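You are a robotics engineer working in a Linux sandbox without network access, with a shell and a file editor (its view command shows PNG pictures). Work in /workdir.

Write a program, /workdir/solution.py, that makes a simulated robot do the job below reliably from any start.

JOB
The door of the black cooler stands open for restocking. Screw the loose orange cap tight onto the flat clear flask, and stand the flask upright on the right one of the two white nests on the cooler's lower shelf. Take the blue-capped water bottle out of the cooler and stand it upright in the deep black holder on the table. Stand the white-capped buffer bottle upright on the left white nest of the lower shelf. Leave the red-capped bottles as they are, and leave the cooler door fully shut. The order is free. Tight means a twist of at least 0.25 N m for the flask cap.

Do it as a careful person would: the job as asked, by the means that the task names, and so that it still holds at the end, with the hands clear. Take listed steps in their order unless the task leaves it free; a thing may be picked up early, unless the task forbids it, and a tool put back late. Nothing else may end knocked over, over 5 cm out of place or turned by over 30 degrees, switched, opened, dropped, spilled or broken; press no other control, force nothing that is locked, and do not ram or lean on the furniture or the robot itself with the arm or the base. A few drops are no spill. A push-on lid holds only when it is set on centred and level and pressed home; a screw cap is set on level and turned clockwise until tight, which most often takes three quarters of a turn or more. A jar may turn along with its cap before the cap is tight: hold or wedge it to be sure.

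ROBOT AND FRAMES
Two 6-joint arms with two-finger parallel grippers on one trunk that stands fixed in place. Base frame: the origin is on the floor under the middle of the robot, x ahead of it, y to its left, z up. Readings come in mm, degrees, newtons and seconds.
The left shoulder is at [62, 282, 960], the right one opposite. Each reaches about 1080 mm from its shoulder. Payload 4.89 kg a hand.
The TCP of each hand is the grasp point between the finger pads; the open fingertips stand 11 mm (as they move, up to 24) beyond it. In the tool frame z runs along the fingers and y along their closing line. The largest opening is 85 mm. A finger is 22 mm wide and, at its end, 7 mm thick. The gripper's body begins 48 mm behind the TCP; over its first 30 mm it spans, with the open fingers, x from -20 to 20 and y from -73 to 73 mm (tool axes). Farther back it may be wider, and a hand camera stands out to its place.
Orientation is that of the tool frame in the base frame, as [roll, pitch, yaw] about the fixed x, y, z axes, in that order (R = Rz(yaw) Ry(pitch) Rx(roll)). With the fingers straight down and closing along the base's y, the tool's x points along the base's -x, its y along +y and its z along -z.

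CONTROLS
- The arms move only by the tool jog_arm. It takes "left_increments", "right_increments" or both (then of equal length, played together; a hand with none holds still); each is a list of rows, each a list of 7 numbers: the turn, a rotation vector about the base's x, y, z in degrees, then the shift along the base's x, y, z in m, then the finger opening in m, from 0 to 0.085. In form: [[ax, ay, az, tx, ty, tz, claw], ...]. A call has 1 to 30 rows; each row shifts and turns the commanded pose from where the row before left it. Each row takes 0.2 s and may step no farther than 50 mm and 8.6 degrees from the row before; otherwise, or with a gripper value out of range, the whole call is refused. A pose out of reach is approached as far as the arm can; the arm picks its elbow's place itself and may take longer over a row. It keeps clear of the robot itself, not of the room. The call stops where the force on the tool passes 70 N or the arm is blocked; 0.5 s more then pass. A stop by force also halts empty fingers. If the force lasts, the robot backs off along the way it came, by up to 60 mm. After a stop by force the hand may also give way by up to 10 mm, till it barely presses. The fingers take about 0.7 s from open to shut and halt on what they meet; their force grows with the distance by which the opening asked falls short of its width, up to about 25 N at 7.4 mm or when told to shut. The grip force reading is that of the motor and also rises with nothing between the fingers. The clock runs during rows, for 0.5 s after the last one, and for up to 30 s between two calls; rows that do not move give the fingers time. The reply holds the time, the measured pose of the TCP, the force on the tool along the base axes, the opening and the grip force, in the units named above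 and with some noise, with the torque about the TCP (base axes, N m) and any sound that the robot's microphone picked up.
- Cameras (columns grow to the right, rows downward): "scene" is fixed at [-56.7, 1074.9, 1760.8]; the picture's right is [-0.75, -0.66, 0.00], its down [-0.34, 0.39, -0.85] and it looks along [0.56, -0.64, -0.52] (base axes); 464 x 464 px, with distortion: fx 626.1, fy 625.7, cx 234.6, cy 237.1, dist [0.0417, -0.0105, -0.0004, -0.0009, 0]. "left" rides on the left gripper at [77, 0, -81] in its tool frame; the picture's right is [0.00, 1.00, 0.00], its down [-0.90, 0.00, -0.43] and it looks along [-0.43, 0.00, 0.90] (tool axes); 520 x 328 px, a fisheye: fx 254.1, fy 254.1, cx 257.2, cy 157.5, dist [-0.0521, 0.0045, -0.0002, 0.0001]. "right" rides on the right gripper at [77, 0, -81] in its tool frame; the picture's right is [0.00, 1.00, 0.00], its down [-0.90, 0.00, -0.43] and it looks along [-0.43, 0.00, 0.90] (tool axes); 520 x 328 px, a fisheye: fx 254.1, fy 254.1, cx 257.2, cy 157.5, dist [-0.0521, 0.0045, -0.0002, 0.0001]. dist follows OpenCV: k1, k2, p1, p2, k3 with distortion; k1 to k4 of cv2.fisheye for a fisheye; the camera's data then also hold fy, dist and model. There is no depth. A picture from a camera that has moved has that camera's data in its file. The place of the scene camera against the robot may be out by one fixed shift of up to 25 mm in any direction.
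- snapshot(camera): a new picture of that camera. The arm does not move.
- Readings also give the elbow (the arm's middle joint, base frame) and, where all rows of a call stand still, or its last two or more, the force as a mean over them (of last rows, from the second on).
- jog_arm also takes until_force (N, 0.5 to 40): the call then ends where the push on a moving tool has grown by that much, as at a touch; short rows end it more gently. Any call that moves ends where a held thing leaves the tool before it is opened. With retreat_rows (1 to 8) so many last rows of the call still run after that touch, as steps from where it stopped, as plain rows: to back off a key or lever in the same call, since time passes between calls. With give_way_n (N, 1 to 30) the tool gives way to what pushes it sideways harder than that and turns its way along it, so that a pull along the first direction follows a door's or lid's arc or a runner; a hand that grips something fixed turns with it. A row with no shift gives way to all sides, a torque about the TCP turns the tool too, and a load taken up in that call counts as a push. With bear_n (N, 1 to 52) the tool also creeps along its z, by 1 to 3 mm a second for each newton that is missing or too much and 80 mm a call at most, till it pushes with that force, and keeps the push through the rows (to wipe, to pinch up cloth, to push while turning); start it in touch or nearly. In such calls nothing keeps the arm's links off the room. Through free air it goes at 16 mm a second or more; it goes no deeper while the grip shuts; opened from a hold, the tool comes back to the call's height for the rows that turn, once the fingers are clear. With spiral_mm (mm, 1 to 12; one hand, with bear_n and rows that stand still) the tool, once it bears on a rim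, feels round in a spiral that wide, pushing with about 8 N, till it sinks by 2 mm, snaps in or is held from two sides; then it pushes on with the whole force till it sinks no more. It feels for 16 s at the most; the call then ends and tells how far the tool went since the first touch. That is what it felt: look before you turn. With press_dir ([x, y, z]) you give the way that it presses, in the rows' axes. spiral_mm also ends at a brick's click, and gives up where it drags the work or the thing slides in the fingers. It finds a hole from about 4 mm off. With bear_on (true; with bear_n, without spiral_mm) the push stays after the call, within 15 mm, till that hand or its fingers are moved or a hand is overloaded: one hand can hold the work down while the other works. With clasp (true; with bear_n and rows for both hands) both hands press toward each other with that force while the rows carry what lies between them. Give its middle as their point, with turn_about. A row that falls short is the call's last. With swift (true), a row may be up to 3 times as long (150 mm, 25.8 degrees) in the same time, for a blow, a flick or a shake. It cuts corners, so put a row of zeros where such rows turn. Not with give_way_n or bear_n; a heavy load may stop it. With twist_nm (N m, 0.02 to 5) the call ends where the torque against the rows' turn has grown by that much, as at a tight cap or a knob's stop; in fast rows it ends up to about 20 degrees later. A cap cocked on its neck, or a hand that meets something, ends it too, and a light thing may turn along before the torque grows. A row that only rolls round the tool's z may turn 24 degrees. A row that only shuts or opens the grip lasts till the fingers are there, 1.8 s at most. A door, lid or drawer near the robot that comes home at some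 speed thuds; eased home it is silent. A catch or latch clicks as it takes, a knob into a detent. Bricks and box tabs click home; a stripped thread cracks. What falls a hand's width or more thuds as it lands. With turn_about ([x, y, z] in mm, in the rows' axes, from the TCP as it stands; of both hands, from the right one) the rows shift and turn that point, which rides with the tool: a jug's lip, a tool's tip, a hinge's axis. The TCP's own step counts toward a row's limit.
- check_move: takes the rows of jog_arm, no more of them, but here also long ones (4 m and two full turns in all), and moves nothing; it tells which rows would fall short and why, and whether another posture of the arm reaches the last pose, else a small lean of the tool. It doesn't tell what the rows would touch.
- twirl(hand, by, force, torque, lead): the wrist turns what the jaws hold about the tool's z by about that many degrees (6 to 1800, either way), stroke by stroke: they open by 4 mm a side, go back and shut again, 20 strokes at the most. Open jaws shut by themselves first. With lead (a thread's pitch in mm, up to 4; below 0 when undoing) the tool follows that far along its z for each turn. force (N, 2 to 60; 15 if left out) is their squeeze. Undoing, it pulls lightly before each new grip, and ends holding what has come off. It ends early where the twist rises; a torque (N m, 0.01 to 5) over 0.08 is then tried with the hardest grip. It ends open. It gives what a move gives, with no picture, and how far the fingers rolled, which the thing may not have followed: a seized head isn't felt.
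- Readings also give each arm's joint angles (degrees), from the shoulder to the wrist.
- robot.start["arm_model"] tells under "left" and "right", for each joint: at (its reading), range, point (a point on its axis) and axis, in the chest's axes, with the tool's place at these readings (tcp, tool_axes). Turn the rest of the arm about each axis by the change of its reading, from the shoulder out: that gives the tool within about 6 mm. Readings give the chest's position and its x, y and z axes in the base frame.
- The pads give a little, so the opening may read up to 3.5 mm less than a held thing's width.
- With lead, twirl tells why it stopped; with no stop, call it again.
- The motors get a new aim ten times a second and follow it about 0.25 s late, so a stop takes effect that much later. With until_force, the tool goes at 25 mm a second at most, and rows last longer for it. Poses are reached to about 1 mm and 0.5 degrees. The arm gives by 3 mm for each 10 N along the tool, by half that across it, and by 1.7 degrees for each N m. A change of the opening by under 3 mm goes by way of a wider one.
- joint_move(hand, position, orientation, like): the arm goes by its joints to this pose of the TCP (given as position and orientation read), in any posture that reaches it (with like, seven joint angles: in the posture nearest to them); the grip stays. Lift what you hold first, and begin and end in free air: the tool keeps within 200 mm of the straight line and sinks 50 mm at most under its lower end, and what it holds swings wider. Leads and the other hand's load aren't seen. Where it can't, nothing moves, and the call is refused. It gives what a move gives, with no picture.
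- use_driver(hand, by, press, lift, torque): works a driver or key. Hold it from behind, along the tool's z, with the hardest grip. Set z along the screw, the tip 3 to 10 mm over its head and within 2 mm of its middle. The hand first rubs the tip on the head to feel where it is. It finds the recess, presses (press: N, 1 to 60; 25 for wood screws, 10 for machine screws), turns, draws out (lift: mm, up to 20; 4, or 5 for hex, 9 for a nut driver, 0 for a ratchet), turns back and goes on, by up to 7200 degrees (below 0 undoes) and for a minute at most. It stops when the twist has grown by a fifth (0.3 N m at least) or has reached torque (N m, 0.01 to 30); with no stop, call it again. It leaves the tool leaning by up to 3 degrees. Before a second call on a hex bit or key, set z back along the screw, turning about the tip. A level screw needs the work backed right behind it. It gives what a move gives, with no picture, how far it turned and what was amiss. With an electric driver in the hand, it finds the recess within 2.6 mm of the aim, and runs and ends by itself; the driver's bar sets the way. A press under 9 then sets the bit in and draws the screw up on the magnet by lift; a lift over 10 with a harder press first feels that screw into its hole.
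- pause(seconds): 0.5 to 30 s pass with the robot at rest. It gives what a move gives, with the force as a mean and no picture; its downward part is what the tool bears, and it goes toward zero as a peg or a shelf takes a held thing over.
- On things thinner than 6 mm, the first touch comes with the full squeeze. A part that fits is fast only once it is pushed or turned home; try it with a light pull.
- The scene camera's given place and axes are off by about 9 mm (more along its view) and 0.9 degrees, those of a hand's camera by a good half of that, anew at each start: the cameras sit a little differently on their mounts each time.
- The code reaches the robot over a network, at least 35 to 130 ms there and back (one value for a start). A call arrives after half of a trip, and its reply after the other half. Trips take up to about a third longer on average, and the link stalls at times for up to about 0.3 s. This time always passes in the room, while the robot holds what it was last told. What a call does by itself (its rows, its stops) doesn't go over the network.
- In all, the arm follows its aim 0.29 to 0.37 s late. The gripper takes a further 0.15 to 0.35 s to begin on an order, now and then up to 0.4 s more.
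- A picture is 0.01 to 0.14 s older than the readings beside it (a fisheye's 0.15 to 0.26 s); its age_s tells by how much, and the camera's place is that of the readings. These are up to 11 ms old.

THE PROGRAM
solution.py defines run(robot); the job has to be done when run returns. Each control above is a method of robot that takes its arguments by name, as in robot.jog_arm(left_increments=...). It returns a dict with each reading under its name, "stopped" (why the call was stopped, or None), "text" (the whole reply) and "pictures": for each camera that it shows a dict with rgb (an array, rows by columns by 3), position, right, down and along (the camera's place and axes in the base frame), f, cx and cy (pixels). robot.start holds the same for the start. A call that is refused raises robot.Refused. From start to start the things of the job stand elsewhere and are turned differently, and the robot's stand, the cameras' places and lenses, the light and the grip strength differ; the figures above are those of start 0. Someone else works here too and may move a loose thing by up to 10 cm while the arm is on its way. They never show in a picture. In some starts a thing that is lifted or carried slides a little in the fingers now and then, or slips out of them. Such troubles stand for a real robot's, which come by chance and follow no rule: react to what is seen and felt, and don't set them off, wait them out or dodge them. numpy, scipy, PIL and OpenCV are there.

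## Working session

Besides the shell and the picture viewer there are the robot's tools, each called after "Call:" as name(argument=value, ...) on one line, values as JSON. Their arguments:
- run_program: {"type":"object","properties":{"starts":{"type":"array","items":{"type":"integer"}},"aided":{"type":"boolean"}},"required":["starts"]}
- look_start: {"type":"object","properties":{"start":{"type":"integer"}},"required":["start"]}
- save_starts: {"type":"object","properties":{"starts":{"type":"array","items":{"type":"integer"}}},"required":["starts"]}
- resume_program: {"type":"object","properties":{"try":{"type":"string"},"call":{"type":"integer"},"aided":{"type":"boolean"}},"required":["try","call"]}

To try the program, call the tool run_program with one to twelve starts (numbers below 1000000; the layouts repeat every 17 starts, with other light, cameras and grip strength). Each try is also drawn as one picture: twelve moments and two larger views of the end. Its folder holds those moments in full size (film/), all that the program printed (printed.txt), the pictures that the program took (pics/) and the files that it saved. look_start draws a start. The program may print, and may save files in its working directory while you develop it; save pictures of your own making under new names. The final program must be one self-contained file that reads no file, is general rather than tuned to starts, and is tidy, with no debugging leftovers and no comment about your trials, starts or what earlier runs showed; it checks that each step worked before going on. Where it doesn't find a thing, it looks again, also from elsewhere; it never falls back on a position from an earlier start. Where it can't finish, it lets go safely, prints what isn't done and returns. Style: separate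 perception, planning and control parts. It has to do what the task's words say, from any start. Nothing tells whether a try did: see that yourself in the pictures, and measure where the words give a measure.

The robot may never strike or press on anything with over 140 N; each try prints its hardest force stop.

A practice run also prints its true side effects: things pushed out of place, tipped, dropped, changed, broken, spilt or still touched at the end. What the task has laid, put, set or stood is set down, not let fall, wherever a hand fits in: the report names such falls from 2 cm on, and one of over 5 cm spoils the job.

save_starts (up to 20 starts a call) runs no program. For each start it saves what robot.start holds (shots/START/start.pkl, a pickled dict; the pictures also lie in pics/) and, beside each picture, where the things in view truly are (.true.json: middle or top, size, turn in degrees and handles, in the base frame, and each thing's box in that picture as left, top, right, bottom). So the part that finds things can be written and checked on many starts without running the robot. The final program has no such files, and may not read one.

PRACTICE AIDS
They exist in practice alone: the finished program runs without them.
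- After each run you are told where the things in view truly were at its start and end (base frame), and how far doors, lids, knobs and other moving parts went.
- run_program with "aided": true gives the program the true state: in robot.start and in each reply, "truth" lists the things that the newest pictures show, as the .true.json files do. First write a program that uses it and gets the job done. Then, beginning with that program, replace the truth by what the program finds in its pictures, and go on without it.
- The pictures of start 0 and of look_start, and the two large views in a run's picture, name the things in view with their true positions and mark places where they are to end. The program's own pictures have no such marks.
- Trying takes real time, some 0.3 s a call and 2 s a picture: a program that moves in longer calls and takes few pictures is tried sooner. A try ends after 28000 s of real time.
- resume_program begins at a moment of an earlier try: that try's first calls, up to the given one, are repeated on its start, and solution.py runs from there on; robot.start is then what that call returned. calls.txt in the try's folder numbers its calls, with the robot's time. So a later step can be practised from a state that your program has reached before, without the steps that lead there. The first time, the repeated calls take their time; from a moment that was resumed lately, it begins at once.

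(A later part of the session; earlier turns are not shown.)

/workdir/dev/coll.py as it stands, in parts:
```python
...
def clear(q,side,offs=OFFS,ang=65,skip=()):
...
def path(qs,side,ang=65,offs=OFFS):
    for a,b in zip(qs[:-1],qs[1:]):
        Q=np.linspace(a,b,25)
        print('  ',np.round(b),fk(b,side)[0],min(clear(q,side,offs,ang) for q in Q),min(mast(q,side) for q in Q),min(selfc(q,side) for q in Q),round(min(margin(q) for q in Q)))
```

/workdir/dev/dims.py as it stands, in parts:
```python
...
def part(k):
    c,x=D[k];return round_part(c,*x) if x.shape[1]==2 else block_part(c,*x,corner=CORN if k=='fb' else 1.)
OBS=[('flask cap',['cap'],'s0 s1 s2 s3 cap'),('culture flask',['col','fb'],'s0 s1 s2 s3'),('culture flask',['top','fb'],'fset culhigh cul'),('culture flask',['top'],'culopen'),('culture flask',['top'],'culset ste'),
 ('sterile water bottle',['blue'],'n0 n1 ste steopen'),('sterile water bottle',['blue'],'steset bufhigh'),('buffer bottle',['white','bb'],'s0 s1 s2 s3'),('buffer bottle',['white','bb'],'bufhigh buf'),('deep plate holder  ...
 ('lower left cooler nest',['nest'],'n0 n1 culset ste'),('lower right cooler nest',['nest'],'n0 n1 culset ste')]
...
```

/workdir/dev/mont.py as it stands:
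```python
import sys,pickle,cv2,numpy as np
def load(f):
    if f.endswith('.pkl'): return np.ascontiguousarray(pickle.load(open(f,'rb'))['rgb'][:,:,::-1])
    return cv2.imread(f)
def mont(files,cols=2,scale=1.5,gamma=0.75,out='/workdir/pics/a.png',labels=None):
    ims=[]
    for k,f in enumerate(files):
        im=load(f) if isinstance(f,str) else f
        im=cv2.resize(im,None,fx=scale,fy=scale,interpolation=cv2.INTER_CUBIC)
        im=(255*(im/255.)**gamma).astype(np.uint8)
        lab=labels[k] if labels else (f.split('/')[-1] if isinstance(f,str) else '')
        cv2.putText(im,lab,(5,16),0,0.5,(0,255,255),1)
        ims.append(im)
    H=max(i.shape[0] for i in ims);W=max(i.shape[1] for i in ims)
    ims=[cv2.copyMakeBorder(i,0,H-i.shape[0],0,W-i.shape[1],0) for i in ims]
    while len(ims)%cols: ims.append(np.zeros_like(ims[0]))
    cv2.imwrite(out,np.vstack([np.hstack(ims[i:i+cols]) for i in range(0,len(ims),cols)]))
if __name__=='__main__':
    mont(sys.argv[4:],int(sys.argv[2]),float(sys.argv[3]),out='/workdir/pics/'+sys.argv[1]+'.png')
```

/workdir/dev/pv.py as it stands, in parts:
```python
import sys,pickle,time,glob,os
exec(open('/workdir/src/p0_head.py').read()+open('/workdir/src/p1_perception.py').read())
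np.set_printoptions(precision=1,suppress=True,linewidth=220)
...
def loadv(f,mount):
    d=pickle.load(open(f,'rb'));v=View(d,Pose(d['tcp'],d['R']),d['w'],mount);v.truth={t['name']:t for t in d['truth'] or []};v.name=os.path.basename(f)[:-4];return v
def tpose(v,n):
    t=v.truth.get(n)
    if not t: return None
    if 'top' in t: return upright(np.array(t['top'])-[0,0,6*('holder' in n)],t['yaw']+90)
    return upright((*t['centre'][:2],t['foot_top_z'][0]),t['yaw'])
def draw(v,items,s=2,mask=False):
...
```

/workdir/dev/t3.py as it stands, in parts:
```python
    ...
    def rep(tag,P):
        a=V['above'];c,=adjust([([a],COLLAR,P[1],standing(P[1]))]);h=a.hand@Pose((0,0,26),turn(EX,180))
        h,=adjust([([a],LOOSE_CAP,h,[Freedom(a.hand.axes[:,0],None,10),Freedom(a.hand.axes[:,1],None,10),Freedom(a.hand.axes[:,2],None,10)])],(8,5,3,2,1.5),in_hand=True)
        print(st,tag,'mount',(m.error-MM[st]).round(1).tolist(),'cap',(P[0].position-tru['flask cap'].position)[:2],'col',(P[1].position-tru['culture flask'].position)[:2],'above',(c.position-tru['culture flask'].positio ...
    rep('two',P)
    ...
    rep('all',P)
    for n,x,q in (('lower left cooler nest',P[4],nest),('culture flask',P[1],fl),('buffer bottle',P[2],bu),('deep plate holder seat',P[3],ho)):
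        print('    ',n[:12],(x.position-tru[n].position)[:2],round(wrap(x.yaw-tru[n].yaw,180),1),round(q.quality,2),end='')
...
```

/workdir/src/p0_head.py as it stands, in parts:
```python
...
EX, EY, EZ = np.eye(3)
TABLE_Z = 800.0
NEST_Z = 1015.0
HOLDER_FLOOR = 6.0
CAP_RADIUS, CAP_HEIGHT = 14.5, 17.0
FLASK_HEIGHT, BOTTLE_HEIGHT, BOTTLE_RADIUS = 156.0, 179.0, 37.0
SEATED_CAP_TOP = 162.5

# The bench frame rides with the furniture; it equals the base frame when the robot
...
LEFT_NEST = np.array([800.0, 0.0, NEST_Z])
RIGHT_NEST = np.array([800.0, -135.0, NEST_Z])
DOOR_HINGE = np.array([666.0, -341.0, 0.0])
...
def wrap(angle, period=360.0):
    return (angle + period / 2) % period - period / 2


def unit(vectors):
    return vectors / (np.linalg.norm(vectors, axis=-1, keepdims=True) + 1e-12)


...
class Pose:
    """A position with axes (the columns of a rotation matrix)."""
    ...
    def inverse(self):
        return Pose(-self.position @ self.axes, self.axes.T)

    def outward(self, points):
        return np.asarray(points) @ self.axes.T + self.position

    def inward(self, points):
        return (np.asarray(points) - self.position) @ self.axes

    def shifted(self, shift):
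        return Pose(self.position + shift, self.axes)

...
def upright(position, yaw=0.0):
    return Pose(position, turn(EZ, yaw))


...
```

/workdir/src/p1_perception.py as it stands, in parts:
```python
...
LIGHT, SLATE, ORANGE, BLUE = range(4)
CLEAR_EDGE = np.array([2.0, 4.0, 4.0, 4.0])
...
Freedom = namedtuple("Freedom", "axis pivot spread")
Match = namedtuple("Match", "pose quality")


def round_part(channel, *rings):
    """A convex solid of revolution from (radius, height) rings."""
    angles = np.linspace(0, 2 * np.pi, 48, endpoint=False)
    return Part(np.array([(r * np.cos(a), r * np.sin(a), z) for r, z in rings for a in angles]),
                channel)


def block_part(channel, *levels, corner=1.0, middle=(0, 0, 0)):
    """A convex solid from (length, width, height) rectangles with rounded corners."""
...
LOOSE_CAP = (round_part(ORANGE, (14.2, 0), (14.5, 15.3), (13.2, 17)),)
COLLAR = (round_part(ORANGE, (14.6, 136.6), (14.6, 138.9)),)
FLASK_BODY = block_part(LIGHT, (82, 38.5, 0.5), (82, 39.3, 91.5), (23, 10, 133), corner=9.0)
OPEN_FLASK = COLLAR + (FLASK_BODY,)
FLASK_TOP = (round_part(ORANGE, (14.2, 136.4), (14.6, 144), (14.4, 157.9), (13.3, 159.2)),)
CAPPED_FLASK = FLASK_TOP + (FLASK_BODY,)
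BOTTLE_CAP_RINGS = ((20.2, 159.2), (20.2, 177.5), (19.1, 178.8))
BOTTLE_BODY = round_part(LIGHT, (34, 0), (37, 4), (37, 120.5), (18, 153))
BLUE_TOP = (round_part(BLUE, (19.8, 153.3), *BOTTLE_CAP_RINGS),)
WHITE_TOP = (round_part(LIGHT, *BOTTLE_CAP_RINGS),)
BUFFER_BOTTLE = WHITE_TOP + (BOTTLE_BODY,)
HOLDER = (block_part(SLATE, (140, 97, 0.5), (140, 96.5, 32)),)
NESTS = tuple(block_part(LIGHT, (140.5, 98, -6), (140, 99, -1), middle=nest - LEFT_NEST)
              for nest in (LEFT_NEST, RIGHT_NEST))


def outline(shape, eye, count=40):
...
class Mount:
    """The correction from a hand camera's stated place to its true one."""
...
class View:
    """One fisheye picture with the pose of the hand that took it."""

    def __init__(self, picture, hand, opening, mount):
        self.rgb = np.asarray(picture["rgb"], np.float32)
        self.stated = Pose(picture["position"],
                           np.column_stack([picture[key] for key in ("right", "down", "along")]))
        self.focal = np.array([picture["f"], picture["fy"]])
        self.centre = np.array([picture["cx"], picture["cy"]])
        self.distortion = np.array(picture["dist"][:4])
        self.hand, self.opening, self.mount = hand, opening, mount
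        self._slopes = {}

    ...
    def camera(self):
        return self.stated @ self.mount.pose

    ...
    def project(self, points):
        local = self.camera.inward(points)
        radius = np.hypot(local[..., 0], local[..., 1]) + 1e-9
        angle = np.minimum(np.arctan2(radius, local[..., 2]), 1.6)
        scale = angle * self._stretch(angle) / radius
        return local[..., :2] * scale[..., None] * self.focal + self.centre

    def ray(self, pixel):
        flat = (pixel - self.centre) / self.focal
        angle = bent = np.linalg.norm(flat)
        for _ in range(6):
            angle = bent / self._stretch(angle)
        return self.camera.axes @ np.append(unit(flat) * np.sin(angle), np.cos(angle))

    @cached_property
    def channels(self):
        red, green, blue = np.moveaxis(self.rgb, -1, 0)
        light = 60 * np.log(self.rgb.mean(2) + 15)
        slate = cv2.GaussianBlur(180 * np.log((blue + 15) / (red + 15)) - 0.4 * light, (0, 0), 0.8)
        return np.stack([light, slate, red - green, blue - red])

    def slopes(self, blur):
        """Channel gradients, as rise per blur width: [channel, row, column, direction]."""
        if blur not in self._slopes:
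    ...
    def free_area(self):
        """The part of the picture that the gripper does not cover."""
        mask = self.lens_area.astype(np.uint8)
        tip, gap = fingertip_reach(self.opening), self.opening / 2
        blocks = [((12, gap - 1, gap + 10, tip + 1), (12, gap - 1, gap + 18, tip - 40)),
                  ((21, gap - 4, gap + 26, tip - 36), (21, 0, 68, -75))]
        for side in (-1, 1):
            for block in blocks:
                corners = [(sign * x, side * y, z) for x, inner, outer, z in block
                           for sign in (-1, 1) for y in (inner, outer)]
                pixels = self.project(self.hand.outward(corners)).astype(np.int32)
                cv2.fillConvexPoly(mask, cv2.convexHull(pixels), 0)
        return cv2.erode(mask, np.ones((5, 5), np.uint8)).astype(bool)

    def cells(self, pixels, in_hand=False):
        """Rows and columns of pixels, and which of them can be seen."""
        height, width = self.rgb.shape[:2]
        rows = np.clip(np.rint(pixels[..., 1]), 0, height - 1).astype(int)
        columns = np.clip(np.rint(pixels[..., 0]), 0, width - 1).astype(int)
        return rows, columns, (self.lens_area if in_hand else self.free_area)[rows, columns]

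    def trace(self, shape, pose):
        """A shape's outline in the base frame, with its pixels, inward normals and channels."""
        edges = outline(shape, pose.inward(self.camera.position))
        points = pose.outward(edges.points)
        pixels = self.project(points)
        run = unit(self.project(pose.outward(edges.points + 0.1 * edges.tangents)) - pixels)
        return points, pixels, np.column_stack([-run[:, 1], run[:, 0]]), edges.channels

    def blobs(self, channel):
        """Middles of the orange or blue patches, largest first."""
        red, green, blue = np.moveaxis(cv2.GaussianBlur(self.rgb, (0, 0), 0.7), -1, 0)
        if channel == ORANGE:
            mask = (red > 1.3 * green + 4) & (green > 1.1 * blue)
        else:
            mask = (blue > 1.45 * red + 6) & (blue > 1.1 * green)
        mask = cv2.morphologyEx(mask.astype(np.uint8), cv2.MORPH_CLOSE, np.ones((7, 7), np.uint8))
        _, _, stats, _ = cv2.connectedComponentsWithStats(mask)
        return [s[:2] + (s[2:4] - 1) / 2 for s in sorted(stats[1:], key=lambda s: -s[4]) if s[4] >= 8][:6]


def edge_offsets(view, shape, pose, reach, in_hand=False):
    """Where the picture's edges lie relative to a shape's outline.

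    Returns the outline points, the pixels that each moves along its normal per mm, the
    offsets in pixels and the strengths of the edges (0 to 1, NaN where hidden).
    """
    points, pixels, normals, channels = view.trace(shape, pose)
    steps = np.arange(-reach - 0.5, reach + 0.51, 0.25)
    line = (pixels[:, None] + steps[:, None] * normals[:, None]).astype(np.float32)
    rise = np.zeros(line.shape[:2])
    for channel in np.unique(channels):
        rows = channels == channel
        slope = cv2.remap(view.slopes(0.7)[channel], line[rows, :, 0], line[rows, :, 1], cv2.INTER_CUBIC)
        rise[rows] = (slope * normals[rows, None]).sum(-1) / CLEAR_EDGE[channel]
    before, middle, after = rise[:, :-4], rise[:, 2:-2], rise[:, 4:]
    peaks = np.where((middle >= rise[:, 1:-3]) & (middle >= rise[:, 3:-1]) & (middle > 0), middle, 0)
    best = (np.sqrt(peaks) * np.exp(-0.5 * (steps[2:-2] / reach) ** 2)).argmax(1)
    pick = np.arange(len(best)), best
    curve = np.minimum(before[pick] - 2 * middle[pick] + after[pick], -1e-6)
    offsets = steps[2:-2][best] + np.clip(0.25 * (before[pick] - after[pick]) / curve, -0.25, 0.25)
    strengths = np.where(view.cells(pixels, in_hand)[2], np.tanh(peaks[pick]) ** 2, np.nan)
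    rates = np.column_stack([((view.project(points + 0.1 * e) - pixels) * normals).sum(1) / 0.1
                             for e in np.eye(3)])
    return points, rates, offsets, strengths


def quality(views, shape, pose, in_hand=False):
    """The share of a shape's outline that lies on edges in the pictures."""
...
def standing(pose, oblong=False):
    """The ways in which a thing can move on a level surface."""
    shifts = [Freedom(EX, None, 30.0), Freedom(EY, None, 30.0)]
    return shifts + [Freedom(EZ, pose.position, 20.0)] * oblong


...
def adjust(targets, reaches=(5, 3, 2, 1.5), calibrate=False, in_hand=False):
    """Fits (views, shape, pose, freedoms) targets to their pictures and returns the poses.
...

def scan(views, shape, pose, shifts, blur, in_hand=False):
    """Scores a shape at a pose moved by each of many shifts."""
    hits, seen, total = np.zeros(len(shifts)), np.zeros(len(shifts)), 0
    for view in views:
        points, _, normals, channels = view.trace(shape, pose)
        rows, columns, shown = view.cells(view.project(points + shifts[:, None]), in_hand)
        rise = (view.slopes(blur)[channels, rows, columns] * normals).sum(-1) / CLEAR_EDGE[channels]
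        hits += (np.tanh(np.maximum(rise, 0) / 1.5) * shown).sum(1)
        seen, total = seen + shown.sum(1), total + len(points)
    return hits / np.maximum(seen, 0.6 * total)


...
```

View /workdir/pics/a.png

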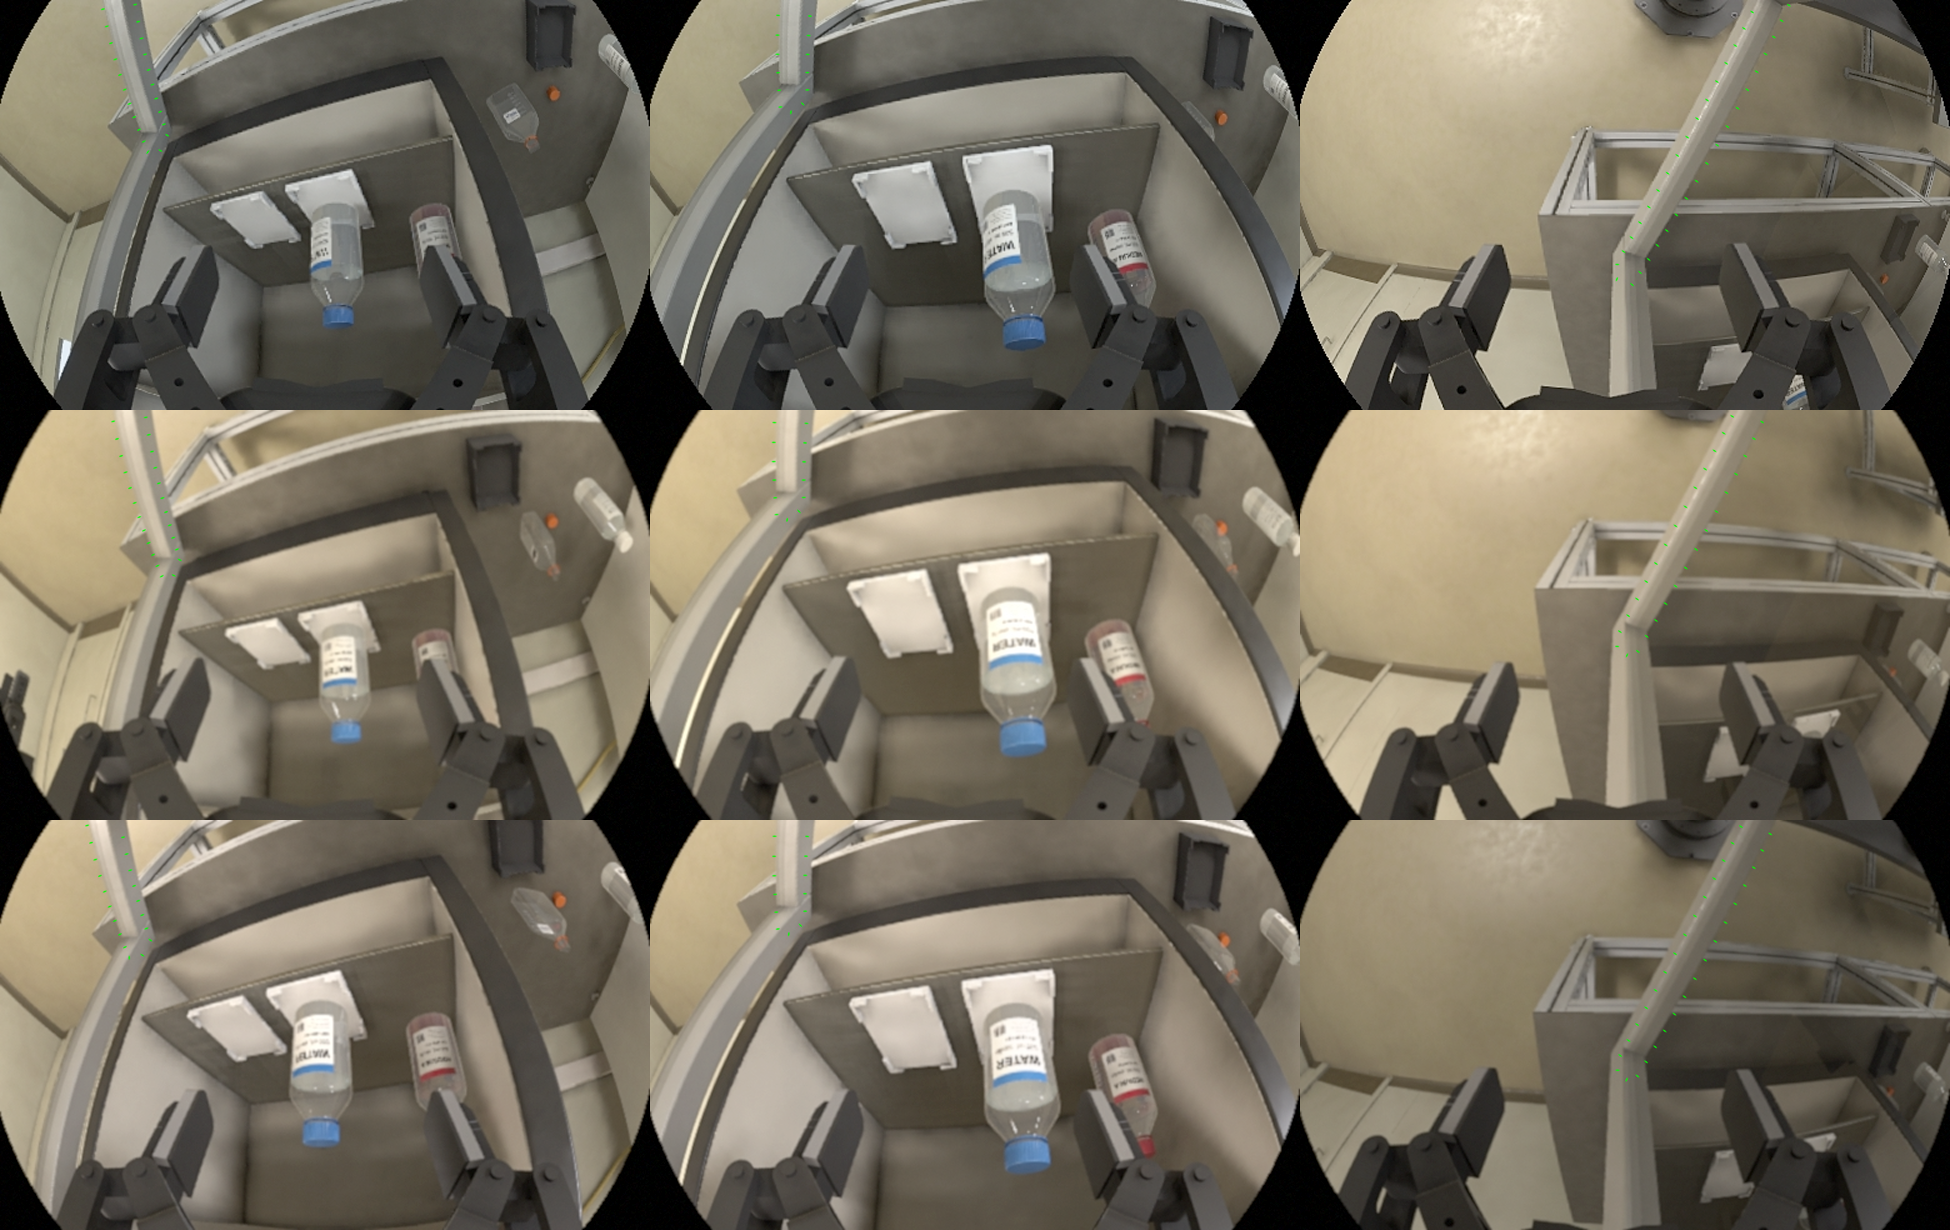

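```bash
cd /workdir/dev; cat > t5.py <<'E'
from pv import *
import json,itertools
data=[]
for st in range(17):
    d=pickle.load(open(f'../shots/{st}/start.pkl','rb'));th={}
    for c in ['scene','left','right']:
        for t in json.load(open(f'../shots/{st}/pics/000_{c}.true.json'))['things']: th[t['name']]=t
    B=Pose(np.array(th['lower left cooler nest']['top'])-LEFT_NEST)
    data.append((B,[View(d['pictures'][h],Pose(d[h+'_position'],Rotation.from_euler('xyz',d[h+'_orientation'],degrees=True).as_matrix()),85,Mount()) for h in ('right','left')]))
best=[]
for w,mid,z0,z1 in itertools.product((30,36,42),(-21,-17,-13),(820,840),(865,885)):
    RAIL=(block_part(SLATE,(520,w,z0),(520,w,z1),middle=(310,mid,0)),)
    best.append((np.mean([scan(V[:1],RAIL,B@upright(DOOR_HINGE,155),np.zeros((1,3)),2.0)[0] for B,V in data]).round(3),w,mid,z0,z1))
print(sorted(best)[-6:]);_,w,mid,z0,z1=max(best)
RAIL=(block_part(SLATE,(520,w,z0),(520,w,z1),middle=(310,mid,0)),)
for B,V in data:
    A=np.arange(0,121,1.);s=np.array([scan(V[:1],RAIL,B@upright(DOOR_HINGE,90+a),np.zeros((1,3)),2.0)[0] for a in A]);i=s.argmax()
    print((A[i],s[i].round(2),s[np.abs(A-A[i])>5].max().round(2)),end=' ') if 0 else print(f'{A[i]:.0f}:{s[i]:.2f}/{s[np.abs(A-A[i])>5].max():.2f}',end='  ')
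E
python3 t5.py
```

```text
[(np.float64(0.368), 36, -13, 820, 885), (np.float64(0.383), 36, -13, 840, 885), (np.float64(0.385), 42, -21, 820, 865), (np.float64(0.394), 30, -17, 820, 885), (np.float64(0.398), 36, -17, 820, 885), (np.float64(0.402), 42, -13, 840, 885)]
64:0.51/0.17  65:0.51/0.21  64:0.49/0.26  66:0.42/0.34  65:0.40/0.32  66:0.50/0.26  66:0.43/0.23  66:0.39/0.39  64:0.51/0.24  65:0.40/0.39  64:0.56/0.21  65:0.50/0.21  65:0.48/0.30  65:0.51/0.26  64:0.51/0.25  67:0.45/0.32  65:0.46/0.25  
```

```bash
cd /workdir/dev; cat > t5.py <<'E'
from pv import *
import json,itertools
MM=pickle.load(open('mounts.pkl','rb'))
data=[]
for st in range(3,9):
    d=pickle.load(open(f'../shots/{st}/start.pkl','rb'));m=Mount();m.error=MM[st];V=[loadv(f'../runs/016_start{st}/{k}.pkl',m) for k in ('n0','n1')]
    B=tpose(V[0],'lower left cooler nest')@Pose(-LEFT_NEST)
    data.append((B,V+[View(d['pictures'][h],Pose(d[h+'_position'],Rotation.from_euler('xyz',d[h+'_orientation'],degrees=True).as_matrix()),85,Mount()) for h in ('right',)]))
for ch in (SLATE,BLUE):
  best=[]
  for w,mid,z0,z1 in itertools.product((30,36,42),(-21,-17,-13,-9),(820,840),(870,890)):
    RAIL=(block_part(ch,(520,w,z0),(520,w,z1),middle=(310,mid,0)),)
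    best.append((float(np.mean([scan(V,RAIL,B@upright(DOOR_HINGE,155),np.zeros((1,3)),2.0)[0] for B,V in data]).round(3)),w,mid,z0,z1))
  print(sorted(best)[-4:]);_,w,mid,z0,z1=max(best)
  RAIL=(block_part(ch,(520,w,z0),(520,w,z1),middle=(310,mid,0)),)
  for B,V in data:
    A=np.arange(0,121,1.);s=np.array([scan(V,RAIL,B@upright(DOOR_HINGE,90+a),np.zeros((1,3)),2.0)[0] for a in A]);i=s.argmax()
    print(f'{A[i]:.0f}:{s[i]:.2f}/{s[np.abs(A-A[i])>5].max():.2f}',end='  ')
  print()
E
python3 t5.py
```

```text
[(0.351, 30, -13, 820, 890), (0.357, 30, -17, 820, 890), (0.375, 36, -13, 820, 870), (0.386, 42, -13, 820, 870)]
65:0.44/0.21  65:0.41/0.21  65:0.45/0.23  65:0.41/0.17  65:0.37/0.20  63:0.32/0.22  
[(0.274, 42, -9, 820, 870), (0.276, 30, -17, 820, 890), (0.288, 36, -13, 820, 870), (0.3, 42, -13, 820, 870)]
65:0.33/0.13  65:0.31/0.16  65:0.34/0.16  65:0.35/0.13  65:0.25/0.15  66:0.23/0.17  
```

```bash
cd /workdir/src; python3 - <<'E'
s=open('p1_perception.py').read()
# drop the blob helpers: tiles cover every search
a=s.index('    def ray(self');b=s.index('    @cached_property\n    def channels')
s=s[:a]+s[b:]
a=s.index('\n    def blobs(');b=s.index('\n\ndef edge_offsets')
s=s[:a]+s[b:]
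a=s.index('def scan(')
s=s[:a]
s=s.replace('''    def __init__(self, picture, hand, opening, mount):''','''    def __init__(self, picture, hand, opening, mount, load=None):''')
s=s.replace('''        self.hand, self.opening, self.mount = hand, opening, mount
''','''        self.hand, self.opening, self.mount, self.load = hand, opening, mount, load
''')
s=s.replace('''        """The part of the picture that the gripper does not cover."""''','''        """The part of the picture that neither the gripper nor its load covers."""''')
s=s.replace('''                  ((21, gap - 4, gap + 26, tip - 36), (21, 0, 68, -75))]
        for side in (-1, 1):
            for block in blocks:
                corners = [(sign * x, side * y, z) for x, inner, outer, z in block
                           for sign in (-1, 1) for y in (inner, outer)]
                pixels = self.project(self.hand.outward(corners)).astype(np.int32)
                cv2.fillConvexPoly(mask, cv2.convexHull(pixels), 0)
''','''                  ((19, gap - 2, gap + 22, tip - 42), (20, 0, 62, -75))]
        solids = [self.hand.outward([(sign * x, side * y, z) for x, inner, outer, z in block
                                     for sign in (-1, 1) for y in (inner, outer)])
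                  for side in (-1, 1) for block in blocks]
        if self.load:
            pose = self.hand @ self.load.in_hand
            solids += [pose.outward(part.vertices) for part in self.load.thing.shape]
        for corners in solids:
            cv2.fillConvexPoly(mask, cv2.convexHull(self.project(corners).astype(np.int32)), 0)
''')
s=s.replace('''Match = namedtuple("Match", "pose quality")
''','''Match = namedtuple("Match", "pose quality")
Load = namedtuple("Load", "thing in_hand")
''')
s=s.replace('''FLASK_TOP = (round_part(ORANGE, (14.2, 136.4), (14.6, 144), (14.4, 157.9), (13.3, 159.2)),)
CAPPED_FLASK = FLASK_TOP + (FLASK_BODY,)
''','''SEATED_TOP = (round_part(ORANGE, (14.2, 136.4), (14.6, 147), (14.4, 161.0), (13.3, 162.3)),)
SCREWED_TOP = (round_part(ORANGE, (14.2, 136.4), (14.6, 144), (14.4, 158.2), (13.3, 159.5)),)
''').replace("OPEN_FLASK = COLLAR + (FLASK_BODY,)\n","").replace("BUFFER_BOTTLE = WHITE_TOP + (BOTTLE_BODY,)\n","")
s=s.replace('''              for nest in (LEFT_NEST, RIGHT_NEST))
''','''              for nest in (LEFT_NEST, RIGHT_NEST))
DOOR_RAIL = (block_part(SLATE, (520, 42, 820), (520, 42, 872), middle=(310, -13, 0)),)
''')
s+='''def scan(views, shape, pose, shifts, step, in_hand=False):
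    """Scores a shape at a pose moved by each of many shifts, which lie a step apart."""
    hits, seen, total = np.zeros(len(shifts)), np.zeros(len(shifts)), 0
    for view in views:
        points, _, normals, channels = view.trace(shape, pose)
        spacing = step * view.focal[0] / np.linalg.norm(points - view.camera.position, axis=1).min()
        slopes = view.slopes(1.5 if spacing < 4 else 2.5 if spacing < 7 else 4.0)
        rows, columns, shown = view.cells(view.project(points + shifts[:, None]), in_hand)
        rise = (slopes[channels, rows, columns] * normals).sum(-1) / CLEAR_EDGE[channels]
        hits += (np.tanh(np.maximum(rise, 0) / 1.5) * shown).sum(1)
        seen, total = seen + shown.sum(1), total + len(points)
    return hits / np.maximum(seen, 0.6 * total)


def grid(first, second, radius, step):
    ticks = np.arange(-radius, radius + 0.1, step)
    return np.array([a * first + b * second for a in ticks for b in ticks])


def search(views, shape, guesses, radius=24.0, oblong=False, keep=4):
    """The best match of a standing thing within a radius of any of the guessed poses."""
    shifts = grid(EX, EY, radius, 4.0)
    ranked = []
    for guess in guesses:
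        scores = scan(views, shape, guess, shifts, 4.0)
        ranked.append(Match(guess.shifted(shifts[scores.argmax()]), scores.max()))
    matches = []
    for pose, _ in sorted(ranked, key=lambda match: -match.quality)[:keep]:
        pose, = adjust([(views, shape, pose, standing(pose, oblong))])
        matches.append(Match(pose, quality(views, shape, pose)))
    return max(matches, key=lambda match: match.quality)


def tiles(frame, x_range, y_range, z, yaws=(0,)):
    """Guesses that cover an area of a level surface."""
    return [frame @ upright((x, y, z), yaw) for yaw in yaws
            for x in np.arange(x_range[0] + 24, x_range[1] + 24, 48)
            for y in np.arange(y_range[0] + 24, y_range[1] + 24, 48)]


def share_in_view(view, shape, pose):
    return view.cells(view.trace(shape, pose)[1])[2].mean()


class Thing:
    """A loose thing: its coloured top, its body, its solid blocks and its last seen pose."""

    def __init__(self, name, top, body, blocks, grip_width=None, oblong=False, least_quality=0.6):
        self.name, self.top, self.body, self.blocks = name, top, body, blocks
        self.grip_width, self.oblong, self.least_quality = grip_width, oblong, least_quality
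        self.pose = None

    @property
    def shape(self):
        return self.top + self.body


class Scene:
    """What is known of the room; kept up to date from the left hand's pictures."""

    def __init__(self):
        bottle = [(74, 74, 140, 37), (42, 42, BOTTLE_HEIGHT, 21)]
        self.cap = Thing("orange cap", LOOSE_CAP, (), [(29, 29, CAP_HEIGHT, 14.5)], 28.3)
        self.flask = Thing("flask", COLLAR, (FLASK_BODY,),
                           [(82, 39, 105, 9), (52, 29, 125, 9), (29, 29, 160, 14.5)], 38.7, oblong=True)
        self.water = Thing("water bottle", BLUE_TOP, (BOTTLE_BODY,), bottle, 72.5)
        self.buffer = Thing("buffer bottle", WHITE_TOP, (BOTTLE_BODY,), bottle, 72.5)
        self.holder = Thing("black holder", (), HOLDER, [(140, 98, 42, 1)], oblong=True, least_quality=0.45)
        self.things = [self.cap, self.flask, self.water, self.buffer, self.holder]
        self.bench = None
        self.door_angle = None

    def in_cooler(self, position):
        x, y, _ = self.bench.inward(position)
        return x > 690 and y < 210

    def find_bench(self, views):
        """Finds the furniture from the two nests of the lower shelf."""
        guesses = tiles(Pose((0, 0, 0)), (680, 920), (-120, 170), NEST_Z, (0, -5, 5))
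        pose, match = search(views, NESTS, guesses, oblong=True)
        if match > 0.45:
            self.bench = pose @ Pose(-LEFT_NEST)
        return match > 0.45

    def door(self, angle):
        """The door's frame: x runs from the hinge to the free edge, y points outward."""
        return self.bench @ upright(DOOR_HINGE, 90 + angle)

    def find_door(self, views):
        angles = np.arange(0.0, 121.0)
        scores = [scan(views, DOOR_RAIL, self.door(a), np.zeros((1, 3)), 8.0)[0] for a in angles]
        if max(scores) > 0.22:
            self.door_angle = angles[np.argmax(scores)]
        return max(scores) > 0.22

    def calibrate(self, cooler_views, table_views):
        """Finds the things on the table and fits the camera mount to all that was seen."""
        cap = search(table_views, LOOSE_CAP, self._table_tiles()).pose
        adjust([(table_views, LOOSE_CAP, cap, standing(cap))], (16, 12, 8, 5, 3, 2), calibrate=True)
        things = [thing for thing in (self.cap, self.flask, self.buffer, self.holder)
                  if self.find(thing, table_views, self._table_tiles())]
        if len(things) < 3:
            table_views[0].mount.error = np.zeros(6)
            return False
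        nests = search(cooler_views, NESTS, [self.bench @ Pose(LEFT_NEST)], oblong=True).pose
        targets = [(table_views, t.shape, t.pose, standing(t.pose, t.oblong)) for t in things]
        *poses, nests = adjust(targets + [(cooler_views, NESTS, nests, standing(nests, True))],
                               (4, 3, 2, 1.5, 1.5), calibrate=True)
        for thing, pose in zip(things, poses):
            thing.pose = pose
        self.bench = nests @ Pose(-LEFT_NEST)
        return True

    def _table_tiles(self):
        return tiles(self.bench, (600, 1030), (240, 720), TABLE_Z)

    def _cooler_tiles(self):
        return [guess for z in (NEST_Z, SHELF_Z) for guess in tiles(self.bench, (735, 925), (-220, 120), z)]

    def find(self, thing, views, guesses, radius=24.0):
        """Looks for a thing near the guessed poses and notes where it stands."""
        if thing is self.holder:
            yaw = (thing.pose or self.bench).yaw
            for yaws in ([yaw], np.arange(0, 180, 10) if radius > 12 else []):
                turned = [upright(guess.position, a) for guess in guesses for a in yaws]
                if turned and self._note(thing, search(views, HOLDER, turned, radius, oblong=True)):
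                    return True
            return False
        match = search(views, thing.shape if thing is self.buffer else thing.top, guesses, radius)
        if thing.oblong and match.quality >= thing.least_quality:
            turned = [upright(match.pose.position, yaw) for yaw in range(0, 180, 6)]
            match = search(views, thing.shape, turned, 0.0, oblong=True)
        return self._note(thing, match)

    @staticmethod
    def _note(thing, match):
        if match.quality >= thing.least_quality:
            thing.pose = match.pose
        return match.quality >= thing.least_quality

    def confirm(self, thing, view):
        """Whether a thing still stands where it was last seen; refines its pose if so."""
        if thing.pose is None:
            return False
        shape = thing.top if thing is self.water else thing.shape
        return self._note(thing, search([view], shape, [thing.pose], 8.0, thing.oblong))

    def track(self, thing, view):
        """Finds a thing at its last place or anywhere on the same surface."""
        if self.confirm(thing, view):
            return True
        in_cooler = self.in_cooler(view.hand.outward((0, 0, 260)))
        return self.find(thing, [view], self._cooler_tiles() if in_cooler else self._table_tiles())

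    def watch(self, view, besides=()):
        """Follows the bystanders that should be in a picture, in case one was moved."""
        for thing in self.things:
            if thing in besides or thing.pose is None or (view.load and view.load.thing is thing):
                continue
            last = thing.pose
            if self.in_cooler(last.position) != self.in_cooler(view.hand.outward((0, 0, 260))):
                continue
            if share_in_view(view, thing.shape, last) < 0.8 or self.confirm(thing, view):
                thing.pose = last
            else:
                self.find(thing, [view], tiles(last, (-120, 120), (-120, 120), 0))


def measure_in_hand(view, load):
    """The pose of a held thing in the tool frame, from its coloured top; None if not seen."""
    hand, shape = view.hand, load.thing.top
    pose = hand @ load.in_hand
    closing, along = hand.axes[:, 1], pose.axes[:, 2]
    across = unit(np.cross(closing, along))
    shifts = grid(along, across, 30.0, 1.5)
    pose = pose.shifted(shifts[scan([view], shape, pose, shifts, 1.5, in_hand=True).argmax()])
    freedoms = [Freedom(along, None, 10.0), Freedom(across, None, 5.0), Freedom(closing, None, 1.0),
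                Freedom(closing, hand.position, 3.0), Freedom(across, hand.position, 0.7)]
    pose, = adjust([([view], shape, pose, freedoms)], (8, 6, 4, 3, 2, 1.5), in_hand=True)
    if load.thing.oblong and pose.position[2] < hand.position[2] - 120:
        pose, = adjust([([view], load.thing.body, pose, [Freedom(pose.axes[:, 2], pose.position, 20.0)])])
    return hand.inverse() @ pose if quality([view], shape, pose, in_hand=True) > 0.4 else None


'''
open('p1_perception.py','w').write(s)
s=open('p0_head.py').read()
s=s.replace("NEST_Z = 1015.0\n","SHELF_Z, NEST_Z = 1001.0, 1015.0\n").replace("SEATED_CAP_TOP = 162.5\n","")
open('p0_head.py','w').write(s)
E
cat > ../dev/t6.py <<'E'
from pv import *
import pv
_s=pv.search;Q=[]
def srch(*a,**k):
    r=_s(*a,**k);Q.append(round(r.quality,2));return r
pv.search=srch
for st in map(int,sys.argv[1:]):
    m=Mount();V={os.path.basename(f)[:-4]:loadv(f,m) for f in glob.glob(f'../runs/016_start{st}/*.pkl')}
    S=[V[k] for k in ('s0','s1','s2','s3')];N=[V['n0'],V['n1']];sc=Scene();t0=time.time()
    NM={sc.cap:'flask cap',sc.flask:'culture flask',sc.water:'sterile water bottle',sc.buffer:'buffer bottle',sc.holder:'deep plate holder seat'}
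    def err(t,v):
        p=tpose(v,NM[t])
        return '?' if p is None or t.pose is None else ' '.join(f'{x:.1f}' for x in (t.pose.position-p.position)[:2])+(f' z{t.pose.position[2]-p.position[2]:.0f}' if abs(t.pose.position[2]-p.position[2])>1.5 else '')+(f' y{wrap(t.pose.yaw-p.yaw,180):.1f}' if t.oblong else '')
    Q.clear();print(st,sc.find_bench(N[:1]),sc.calibrate(N,S),sc.find_door(N),sc.door_angle,sc.find(sc.water,N,sc._cooler_tiles()),*Q,'t',round(time.time()-t0,1),[err(t,V['n0'] if t is sc.water else V['s0']) for t in sc.things])
    out=[]
    for k,t in (('cap',sc.cap),('above',sc.flask),('seated',sc.flask),('fset',sc.flask),('culhigh',sc.flask),('cul',sc.flask),('culset',sc.flask),('stehigh',sc.water),('ste',sc.water),('steset',sc.water),('steset',sc.holder),('bufhigh',sc.buffer),('buf',sc.buffer),('buf',sc.holder),('bufset',sc.buffer)):
        if k not in V: continue
        if k=='seated': t.top=SEATED_TOP
        if k=='fset': t.top=SCREWED_TOP
        if k=='steset' and t is sc.water: t.pose=sc.holder.pose.shifted((0,0,6))
        Q.clear();t0=time.time();ok=sc.track(t,V[k]);out.append(f'{k}:{t.name[:3]} {int(ok)} q{"/".join(map(str,Q))} e {err(t,V[k])}'+(f' t{time.time()-t0:.1f}' if time.time()-t0>.5 else ''))
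    print('   ',' | '.join(out));out=[]
    for k,t in (('carried',sc.flask),('meet',sc.flask),('back',sc.flask),('culmid',sc.flask),('culheld',sc.flask),('stemid',sc.water),('bufmid',sc.buffer),('bufheld',sc.buffer)):
        if k not in V or NM[t] not in V[k].truth: continue
        v=V[k];p=tpose(v,NM[t]);r=measure_in_hand(v,Load(t,v.hand.inverse()@p.shifted((0,0,12))))
        if r is None: out.append(k+' None');continue
        r=v.hand@r;out.append(f'{k} {r.position-p.position} t{r.tilt:.1f}/{v.truth[NM[t]]["tilt"]} q{quality([v],t.top,r,True):.2f}')
    print('   ',' | '.join(out))
E
cd ../dev; python3 t6.py 3 4 5 6 7 8
```

```text
3 True True True 65.0 True 0.71 0.64 0.97 0.89 0.92 0.79 0.69 0.78 0.97 t 6.4 ['-0.8 0.1', '-0.6 0.1 y-0.3', '-1.7 -0.1', '-0.6 0.8', '0.5 0.5 y-0.2']
    cap:ora 1 q0.93 e -0.7 -0.2 | above:fla 1 q0.82 e -0.9 -0.4 y-0.4 | seated:fla 1 q0.87 e -0.9 -0.5 y-0.2 | fset:fla 1 q0.53/0.92/0.93 e 0.2 -0.4 y-0.2 | culhigh:fla 1 q0.94 e -0.6 -0.7 y-0.3 | cul:fla 1 q0.95 e 0.3 -0.7 y-0.2 | culset:fla 1 q0.13/0.89/0.7 e -2.5 -0.1 y-0.7 | stehigh:wat 1 q0.98 e -0.3 -0.5 | ste:wat 1 q0.97 e -0.6 -0.5 | steset:wat 1 q0.94 e 0.5 -0.8 | steset:bla 0 q0.41/0.43/0.43 e 0.5 0.5 y-0.2 t3.1 | bufhigh:buf 1 q0.94 e 0.3 -1.5 | buf:buf 1 q0.93 e 0.2 -1.1 | buf:bla 0 q0.01/0.32/0.44 e 0.5 0.5 y-0.2 t3.1 | bufset:buf 1 q0.0/0.83 e -4.2 -0.1
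    carried [-0.5 -0.8  1.5] t0.1/1 q0.50 | meet [-1.1  0.3  1.9] t0.2/0 q0.66 | back [ 2.4 -1.9  0.8] t0.2/2 q0.46 | culmid [-5.2  1.2  0.7] t1.7/1 q0.94 | culheld [-5.9  1.5  0.8] t1.7/1 q0.93 | stemid [-3.9 -0.4  1. ] t1.2/0 q0.98 | bufmid [-1.1  0.1  0.7] t0.2/0 q0.96 | bufheld [-1.6  0.4  0.9] t0.5/0 q0.97
4 True True True 65.0 True 0.75 0.58 0.97 0.91 0.92 0.84 0.69 0.75 0.96 t 5.9 ['0.1 0.7', '0.1 0.8 y-0.2', '-1.8 1.2', '0.1 0.4', '0.4 1.3 y0.2']
    cap:ora 1 q0.97 e 0.3 0.7 | above:fla 1 q0.81 e -0.1 0.3 y-0.4 | seated:fla 0 q0.56/0.35 e -0.1 0.3 y-0.4
    
5 True True True 65.0 True 0.74 0.6 0.94 0.91 0.93 0.82 0.73 0.78 0.98 t 5.9 ['0.1 -1.1', '0.0 -1.1 y-0.4', '0.4 -0.9', '0.7 -0.6', '0.7 -0.1 y-0.3']
    cap:ora 1 q0.95 e 0.1 -0.7 | above:fla 1 q0.84 e 0.8 -0.8 y-0.1 | seated:fla 1 q0.87 e 0.5 -0.6 y-0.4 | fset:fla 1 q0.55/0.95/0.95 e -0.0 -0.9 y-0.6 | culhigh:fla 1 q0.94 e 0.8 -0.5 y-0.6 | cul:fla 1 q0.92 e 0.7 -0.7 y-0.7 | culset:fla 1 q0.09/0.95/0.7 e -2.6 0.1 y-0.7 | stehigh:wat 1 q0.97 e 0.3 -0.6 | ste:wat 1 q0.99 e 1.7 -1.0 | steset:wat 1 q0.95 e 1.0 -1.3 | steset:bla 1 q0.46 e 0.7 0.4 y-0.1 | bufhigh:buf 1 q0.96 e 1.1 -0.4 | buf:buf 1 q0.95 e 0.5 -0.8 | buf:bla 1 q0.61 e 0.6 -0.0 y-0.5
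    carried [ 8.5 -1.3 -7.1] t0.3/0 q0.59 | meet [ 0.1 -0.5  2.1] t0.1/0 q0.74 | back [ 1.  -0.4 -0.6] t0.4/1 q0.68 | culmid [-4.8  1.1 -0.1] t2.3/0 q0.93 | culheld [-4.1  1.  -0.7] t2.3/0 q0.92 | stemid [-2.2 -0.5  0.6] t1.1/1 q0.97
6 True True True 66.0 True 0.71 0.52 0.97 0.83 0.88 0.73 0.66 0.69 0.98 t 5.7 ['-0.3 -1.5', '-0.1 -1.4 y-0.6', '-0.5 -1.5', '-0.0 -0.8', '0.2 -0.6 y-0.1']
    cap:ora 1 q0.94 e -0.4 -0.8 | above:fla 1 q0.81 e -0.0 -1.4 y0.2 | seated:fla 1 q0.86 e -0.0 -1.4 y-0.9 | fset:fla 1 q0.66 e -0.3 -1.2 y19.2 | culhigh:fla 1 q0.96 e -0.3 -1.5 y0.3 | cul:fla 1 q0.89 e 0.3 -1.1 y0.7 | culset:fla 1 q0.04/0.8/0.64 e 172.0 318.0 y8.0 | stehigh:wat 1 q0.98 e -0.3 -1.9 | ste:wat 1 q0.93 e -0.7 -1.2 | steset:wat 1 q0.87 e 0.5 -1.1 | steset:bla 1 q0.45/0.45/0.46 e -21.9 -22.6 y89.7 t3.1 | bufhigh:buf 1 q0.92 e 0.5 -1.7 | buf:buf 1 q0.89 e -0.4 -1.2 | buf:bla 1 q0.34/0.34/0.61 e -0.4 -1.7 y-0.2 t3.3 | bufset:buf 1 q0.0/0.79 e -3.0 -1.5
    carried [-2.1 -1.5  1.5] t0.3/1 q0.74 | meet [-0.8  1.1  1.9] t0.3/0 q0.79 | back [ 0.  -1.2 -0.4] t0.2/0 q0.73 | culmid [ 2.7 -0.9  5.4] t1.3/0 q0.68 | culheld [-5.9  1.5 -0.5] t2.3/0 q0.86 | stemid [-3.3 -0.8 -0. ] t1.1/1 q0.87 | bufmid [-0.5 -0.8  0.2] t0.2/0 q0.94 | bufheld [ 0.6 -1.1 -0.1] t0.5/0 q0.97
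7 True True True 66.0 True 0.68 0.57 0.95 0.92 0.93 0.79 0.72 0.76 0.98 t 5.8 ['-0.9 -0.5', '-1.2 -0.2 y-0.8', '-1.0 -0.6', '-0.0 -0.1', '-0.5 0.9 y-0.4']
    cap:ora 1 q0.91 e -0.9 0.1 | above:fla 1 q0.87 e -0.5 -0.2 y-0.5 | seated:fla 1 q0.89 e -0.1 0.0 y-1.0 | fset:fla 1 q0.57/0.97/0.96 e -0.8 -0.3 y-1.2 | culhigh:fla 1 q0.94 e -0.4 -0.2 y-0.7 | cul:fla 1 q0.92 e -0.6 -0.4 y-0.6 | culset:fla 1 q0.03/0.95/0.69 e -3.8 0.9 y-0.4 | stehigh:wat 1 q0.97 e -0.7 -0.0 | ste:wat 1 q0.94 e -0.9 0.1 | steset:wat 1 q0.94 e -0.5 0.2 | steset:bla 0 q0.42/0.38/0.42 e -0.5 0.9 y-0.4 t3.3 | bufhigh:buf 1 q0.91 e 0.1 0.0 | buf:buf 1 q0.91 e -1.5 -0.4 | buf:bla 1 q0.48 e -3.1 1.7 y-0.7
    carried [-1.2 -0.   1.4] t0.2/0 q0.68 | meet [-0.6  1.4  1.5] t0.2/0 q0.79 | back [ 0.2  0.7 -1.4] t0.1/1 q0.82 | culmid [-5.9  1.5 -0.9] t2.4/0 q0.92 | culheld [-6.6  1.8  0. ] t2.6/1 q0.91 | stemid [-3.8 -0.1  0. ] t1.2/0 q0.96
8 True True True 66.0 True 0.75 0.56 0.95 0.89 0.92 0.85 0.72 0.77 0.97 t 6.0 ['-0.4 -0.4', '-0.8 0.0 y-0.6', '-1.8 -0.8', '-0.1 -0.3', '0.0 1.0 y-0.4']
    cap:ora 1 q0.89 e -0.6 -0.2 | above:fla 1 q0.79 e -0.1 -0.6 y-0.4 | seated:fla 1 q0.76 e -0.7 -1.1 y-1.3 | fset:fla 1 q0.62 e -1.1 0.1 y26.9 | culhigh:fla 1 q0.58/0.87/0.92 e 0.0 0.2 y-0.4 | cul:fla 1 q0.87 e -0.0 -0.0 y-0.4 | culset:fla 1 q0.16/0.93/0.67 e -2.6 0.6 y-0.9 | stehigh:wat 1 q0.97 e 0.2 -0.3 | ste:wat 1 q0.97 e 0.3 -0.3 | steset:wat 1 q0.78 e 0.1 -0.8 | steset:bla 1 q0.51 e 0.2 0.6 y0.1 | bufhigh:buf 1 q0.93 e 0.8 0.1 | buf:buf 1 q0.92 e -0.1 -0.5 | buf:bla 0 q0.11/0.18/0.18 e 0.2 0.6 y0.1 t3.1 | bufset:buf 1 q0.02/0.8 e -4.5 0.1
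    carried [ 7.9  2.6 -6. ] t0.3/2 q0.61 | meet [ 2.2 -0.1  2.5] t0.3/2 q0.75 | back [ 0.3  0.  -0.6] t0.1/1 q0.58 | culmid [-5.6  1.5  0.1] t2.4/0 q0.90 | culheld [-5.   1.5 -0.9] t2.2/0 q0.92 | stemid [-2.2 -0.4  0.7] t0.9/0 q0.97 | bufmid [ 1.  -0.6  0.3] t0.2/0 q0.95 | bufheld [ 0.4 -0.6  0.3] t0.3/0 q0.97
```

```bash
cd /workdir/dev; cat > t7.py <<'E'
from pv import *
MM=pickle.load(open('mounts.pkl','rb'))
ims=[]
for st,k in ((5,'carried'),(8,'carried'),(3,'back'),(8,'back'),(5,'culmid'),(7,'culheld'),(6,'culmid'),(3,'above')):
    m=Mount();m.error=MM[st];v=loadv(f'../runs/016_start{st}/{k}.pkl',m);sh=SCREWED_TOP;p=tpose(v,'culture flask')
    if k=='above': sh=LOOSE_CAP;p=tpose(v,'flask cap')
    P,uv,n,_=v.trace(sh,p);c=uv.mean(0).astype(int);im=draw(v,[(sh,p)],s=3.5);a=np.maximum(c-68,0);ims.append(im[int(a[1]*3.5):,int(a[0]*3.5):][:476,:476])
mont(ims,4,1,1)
E
python3 t7.py
```

```text
(no output)
```

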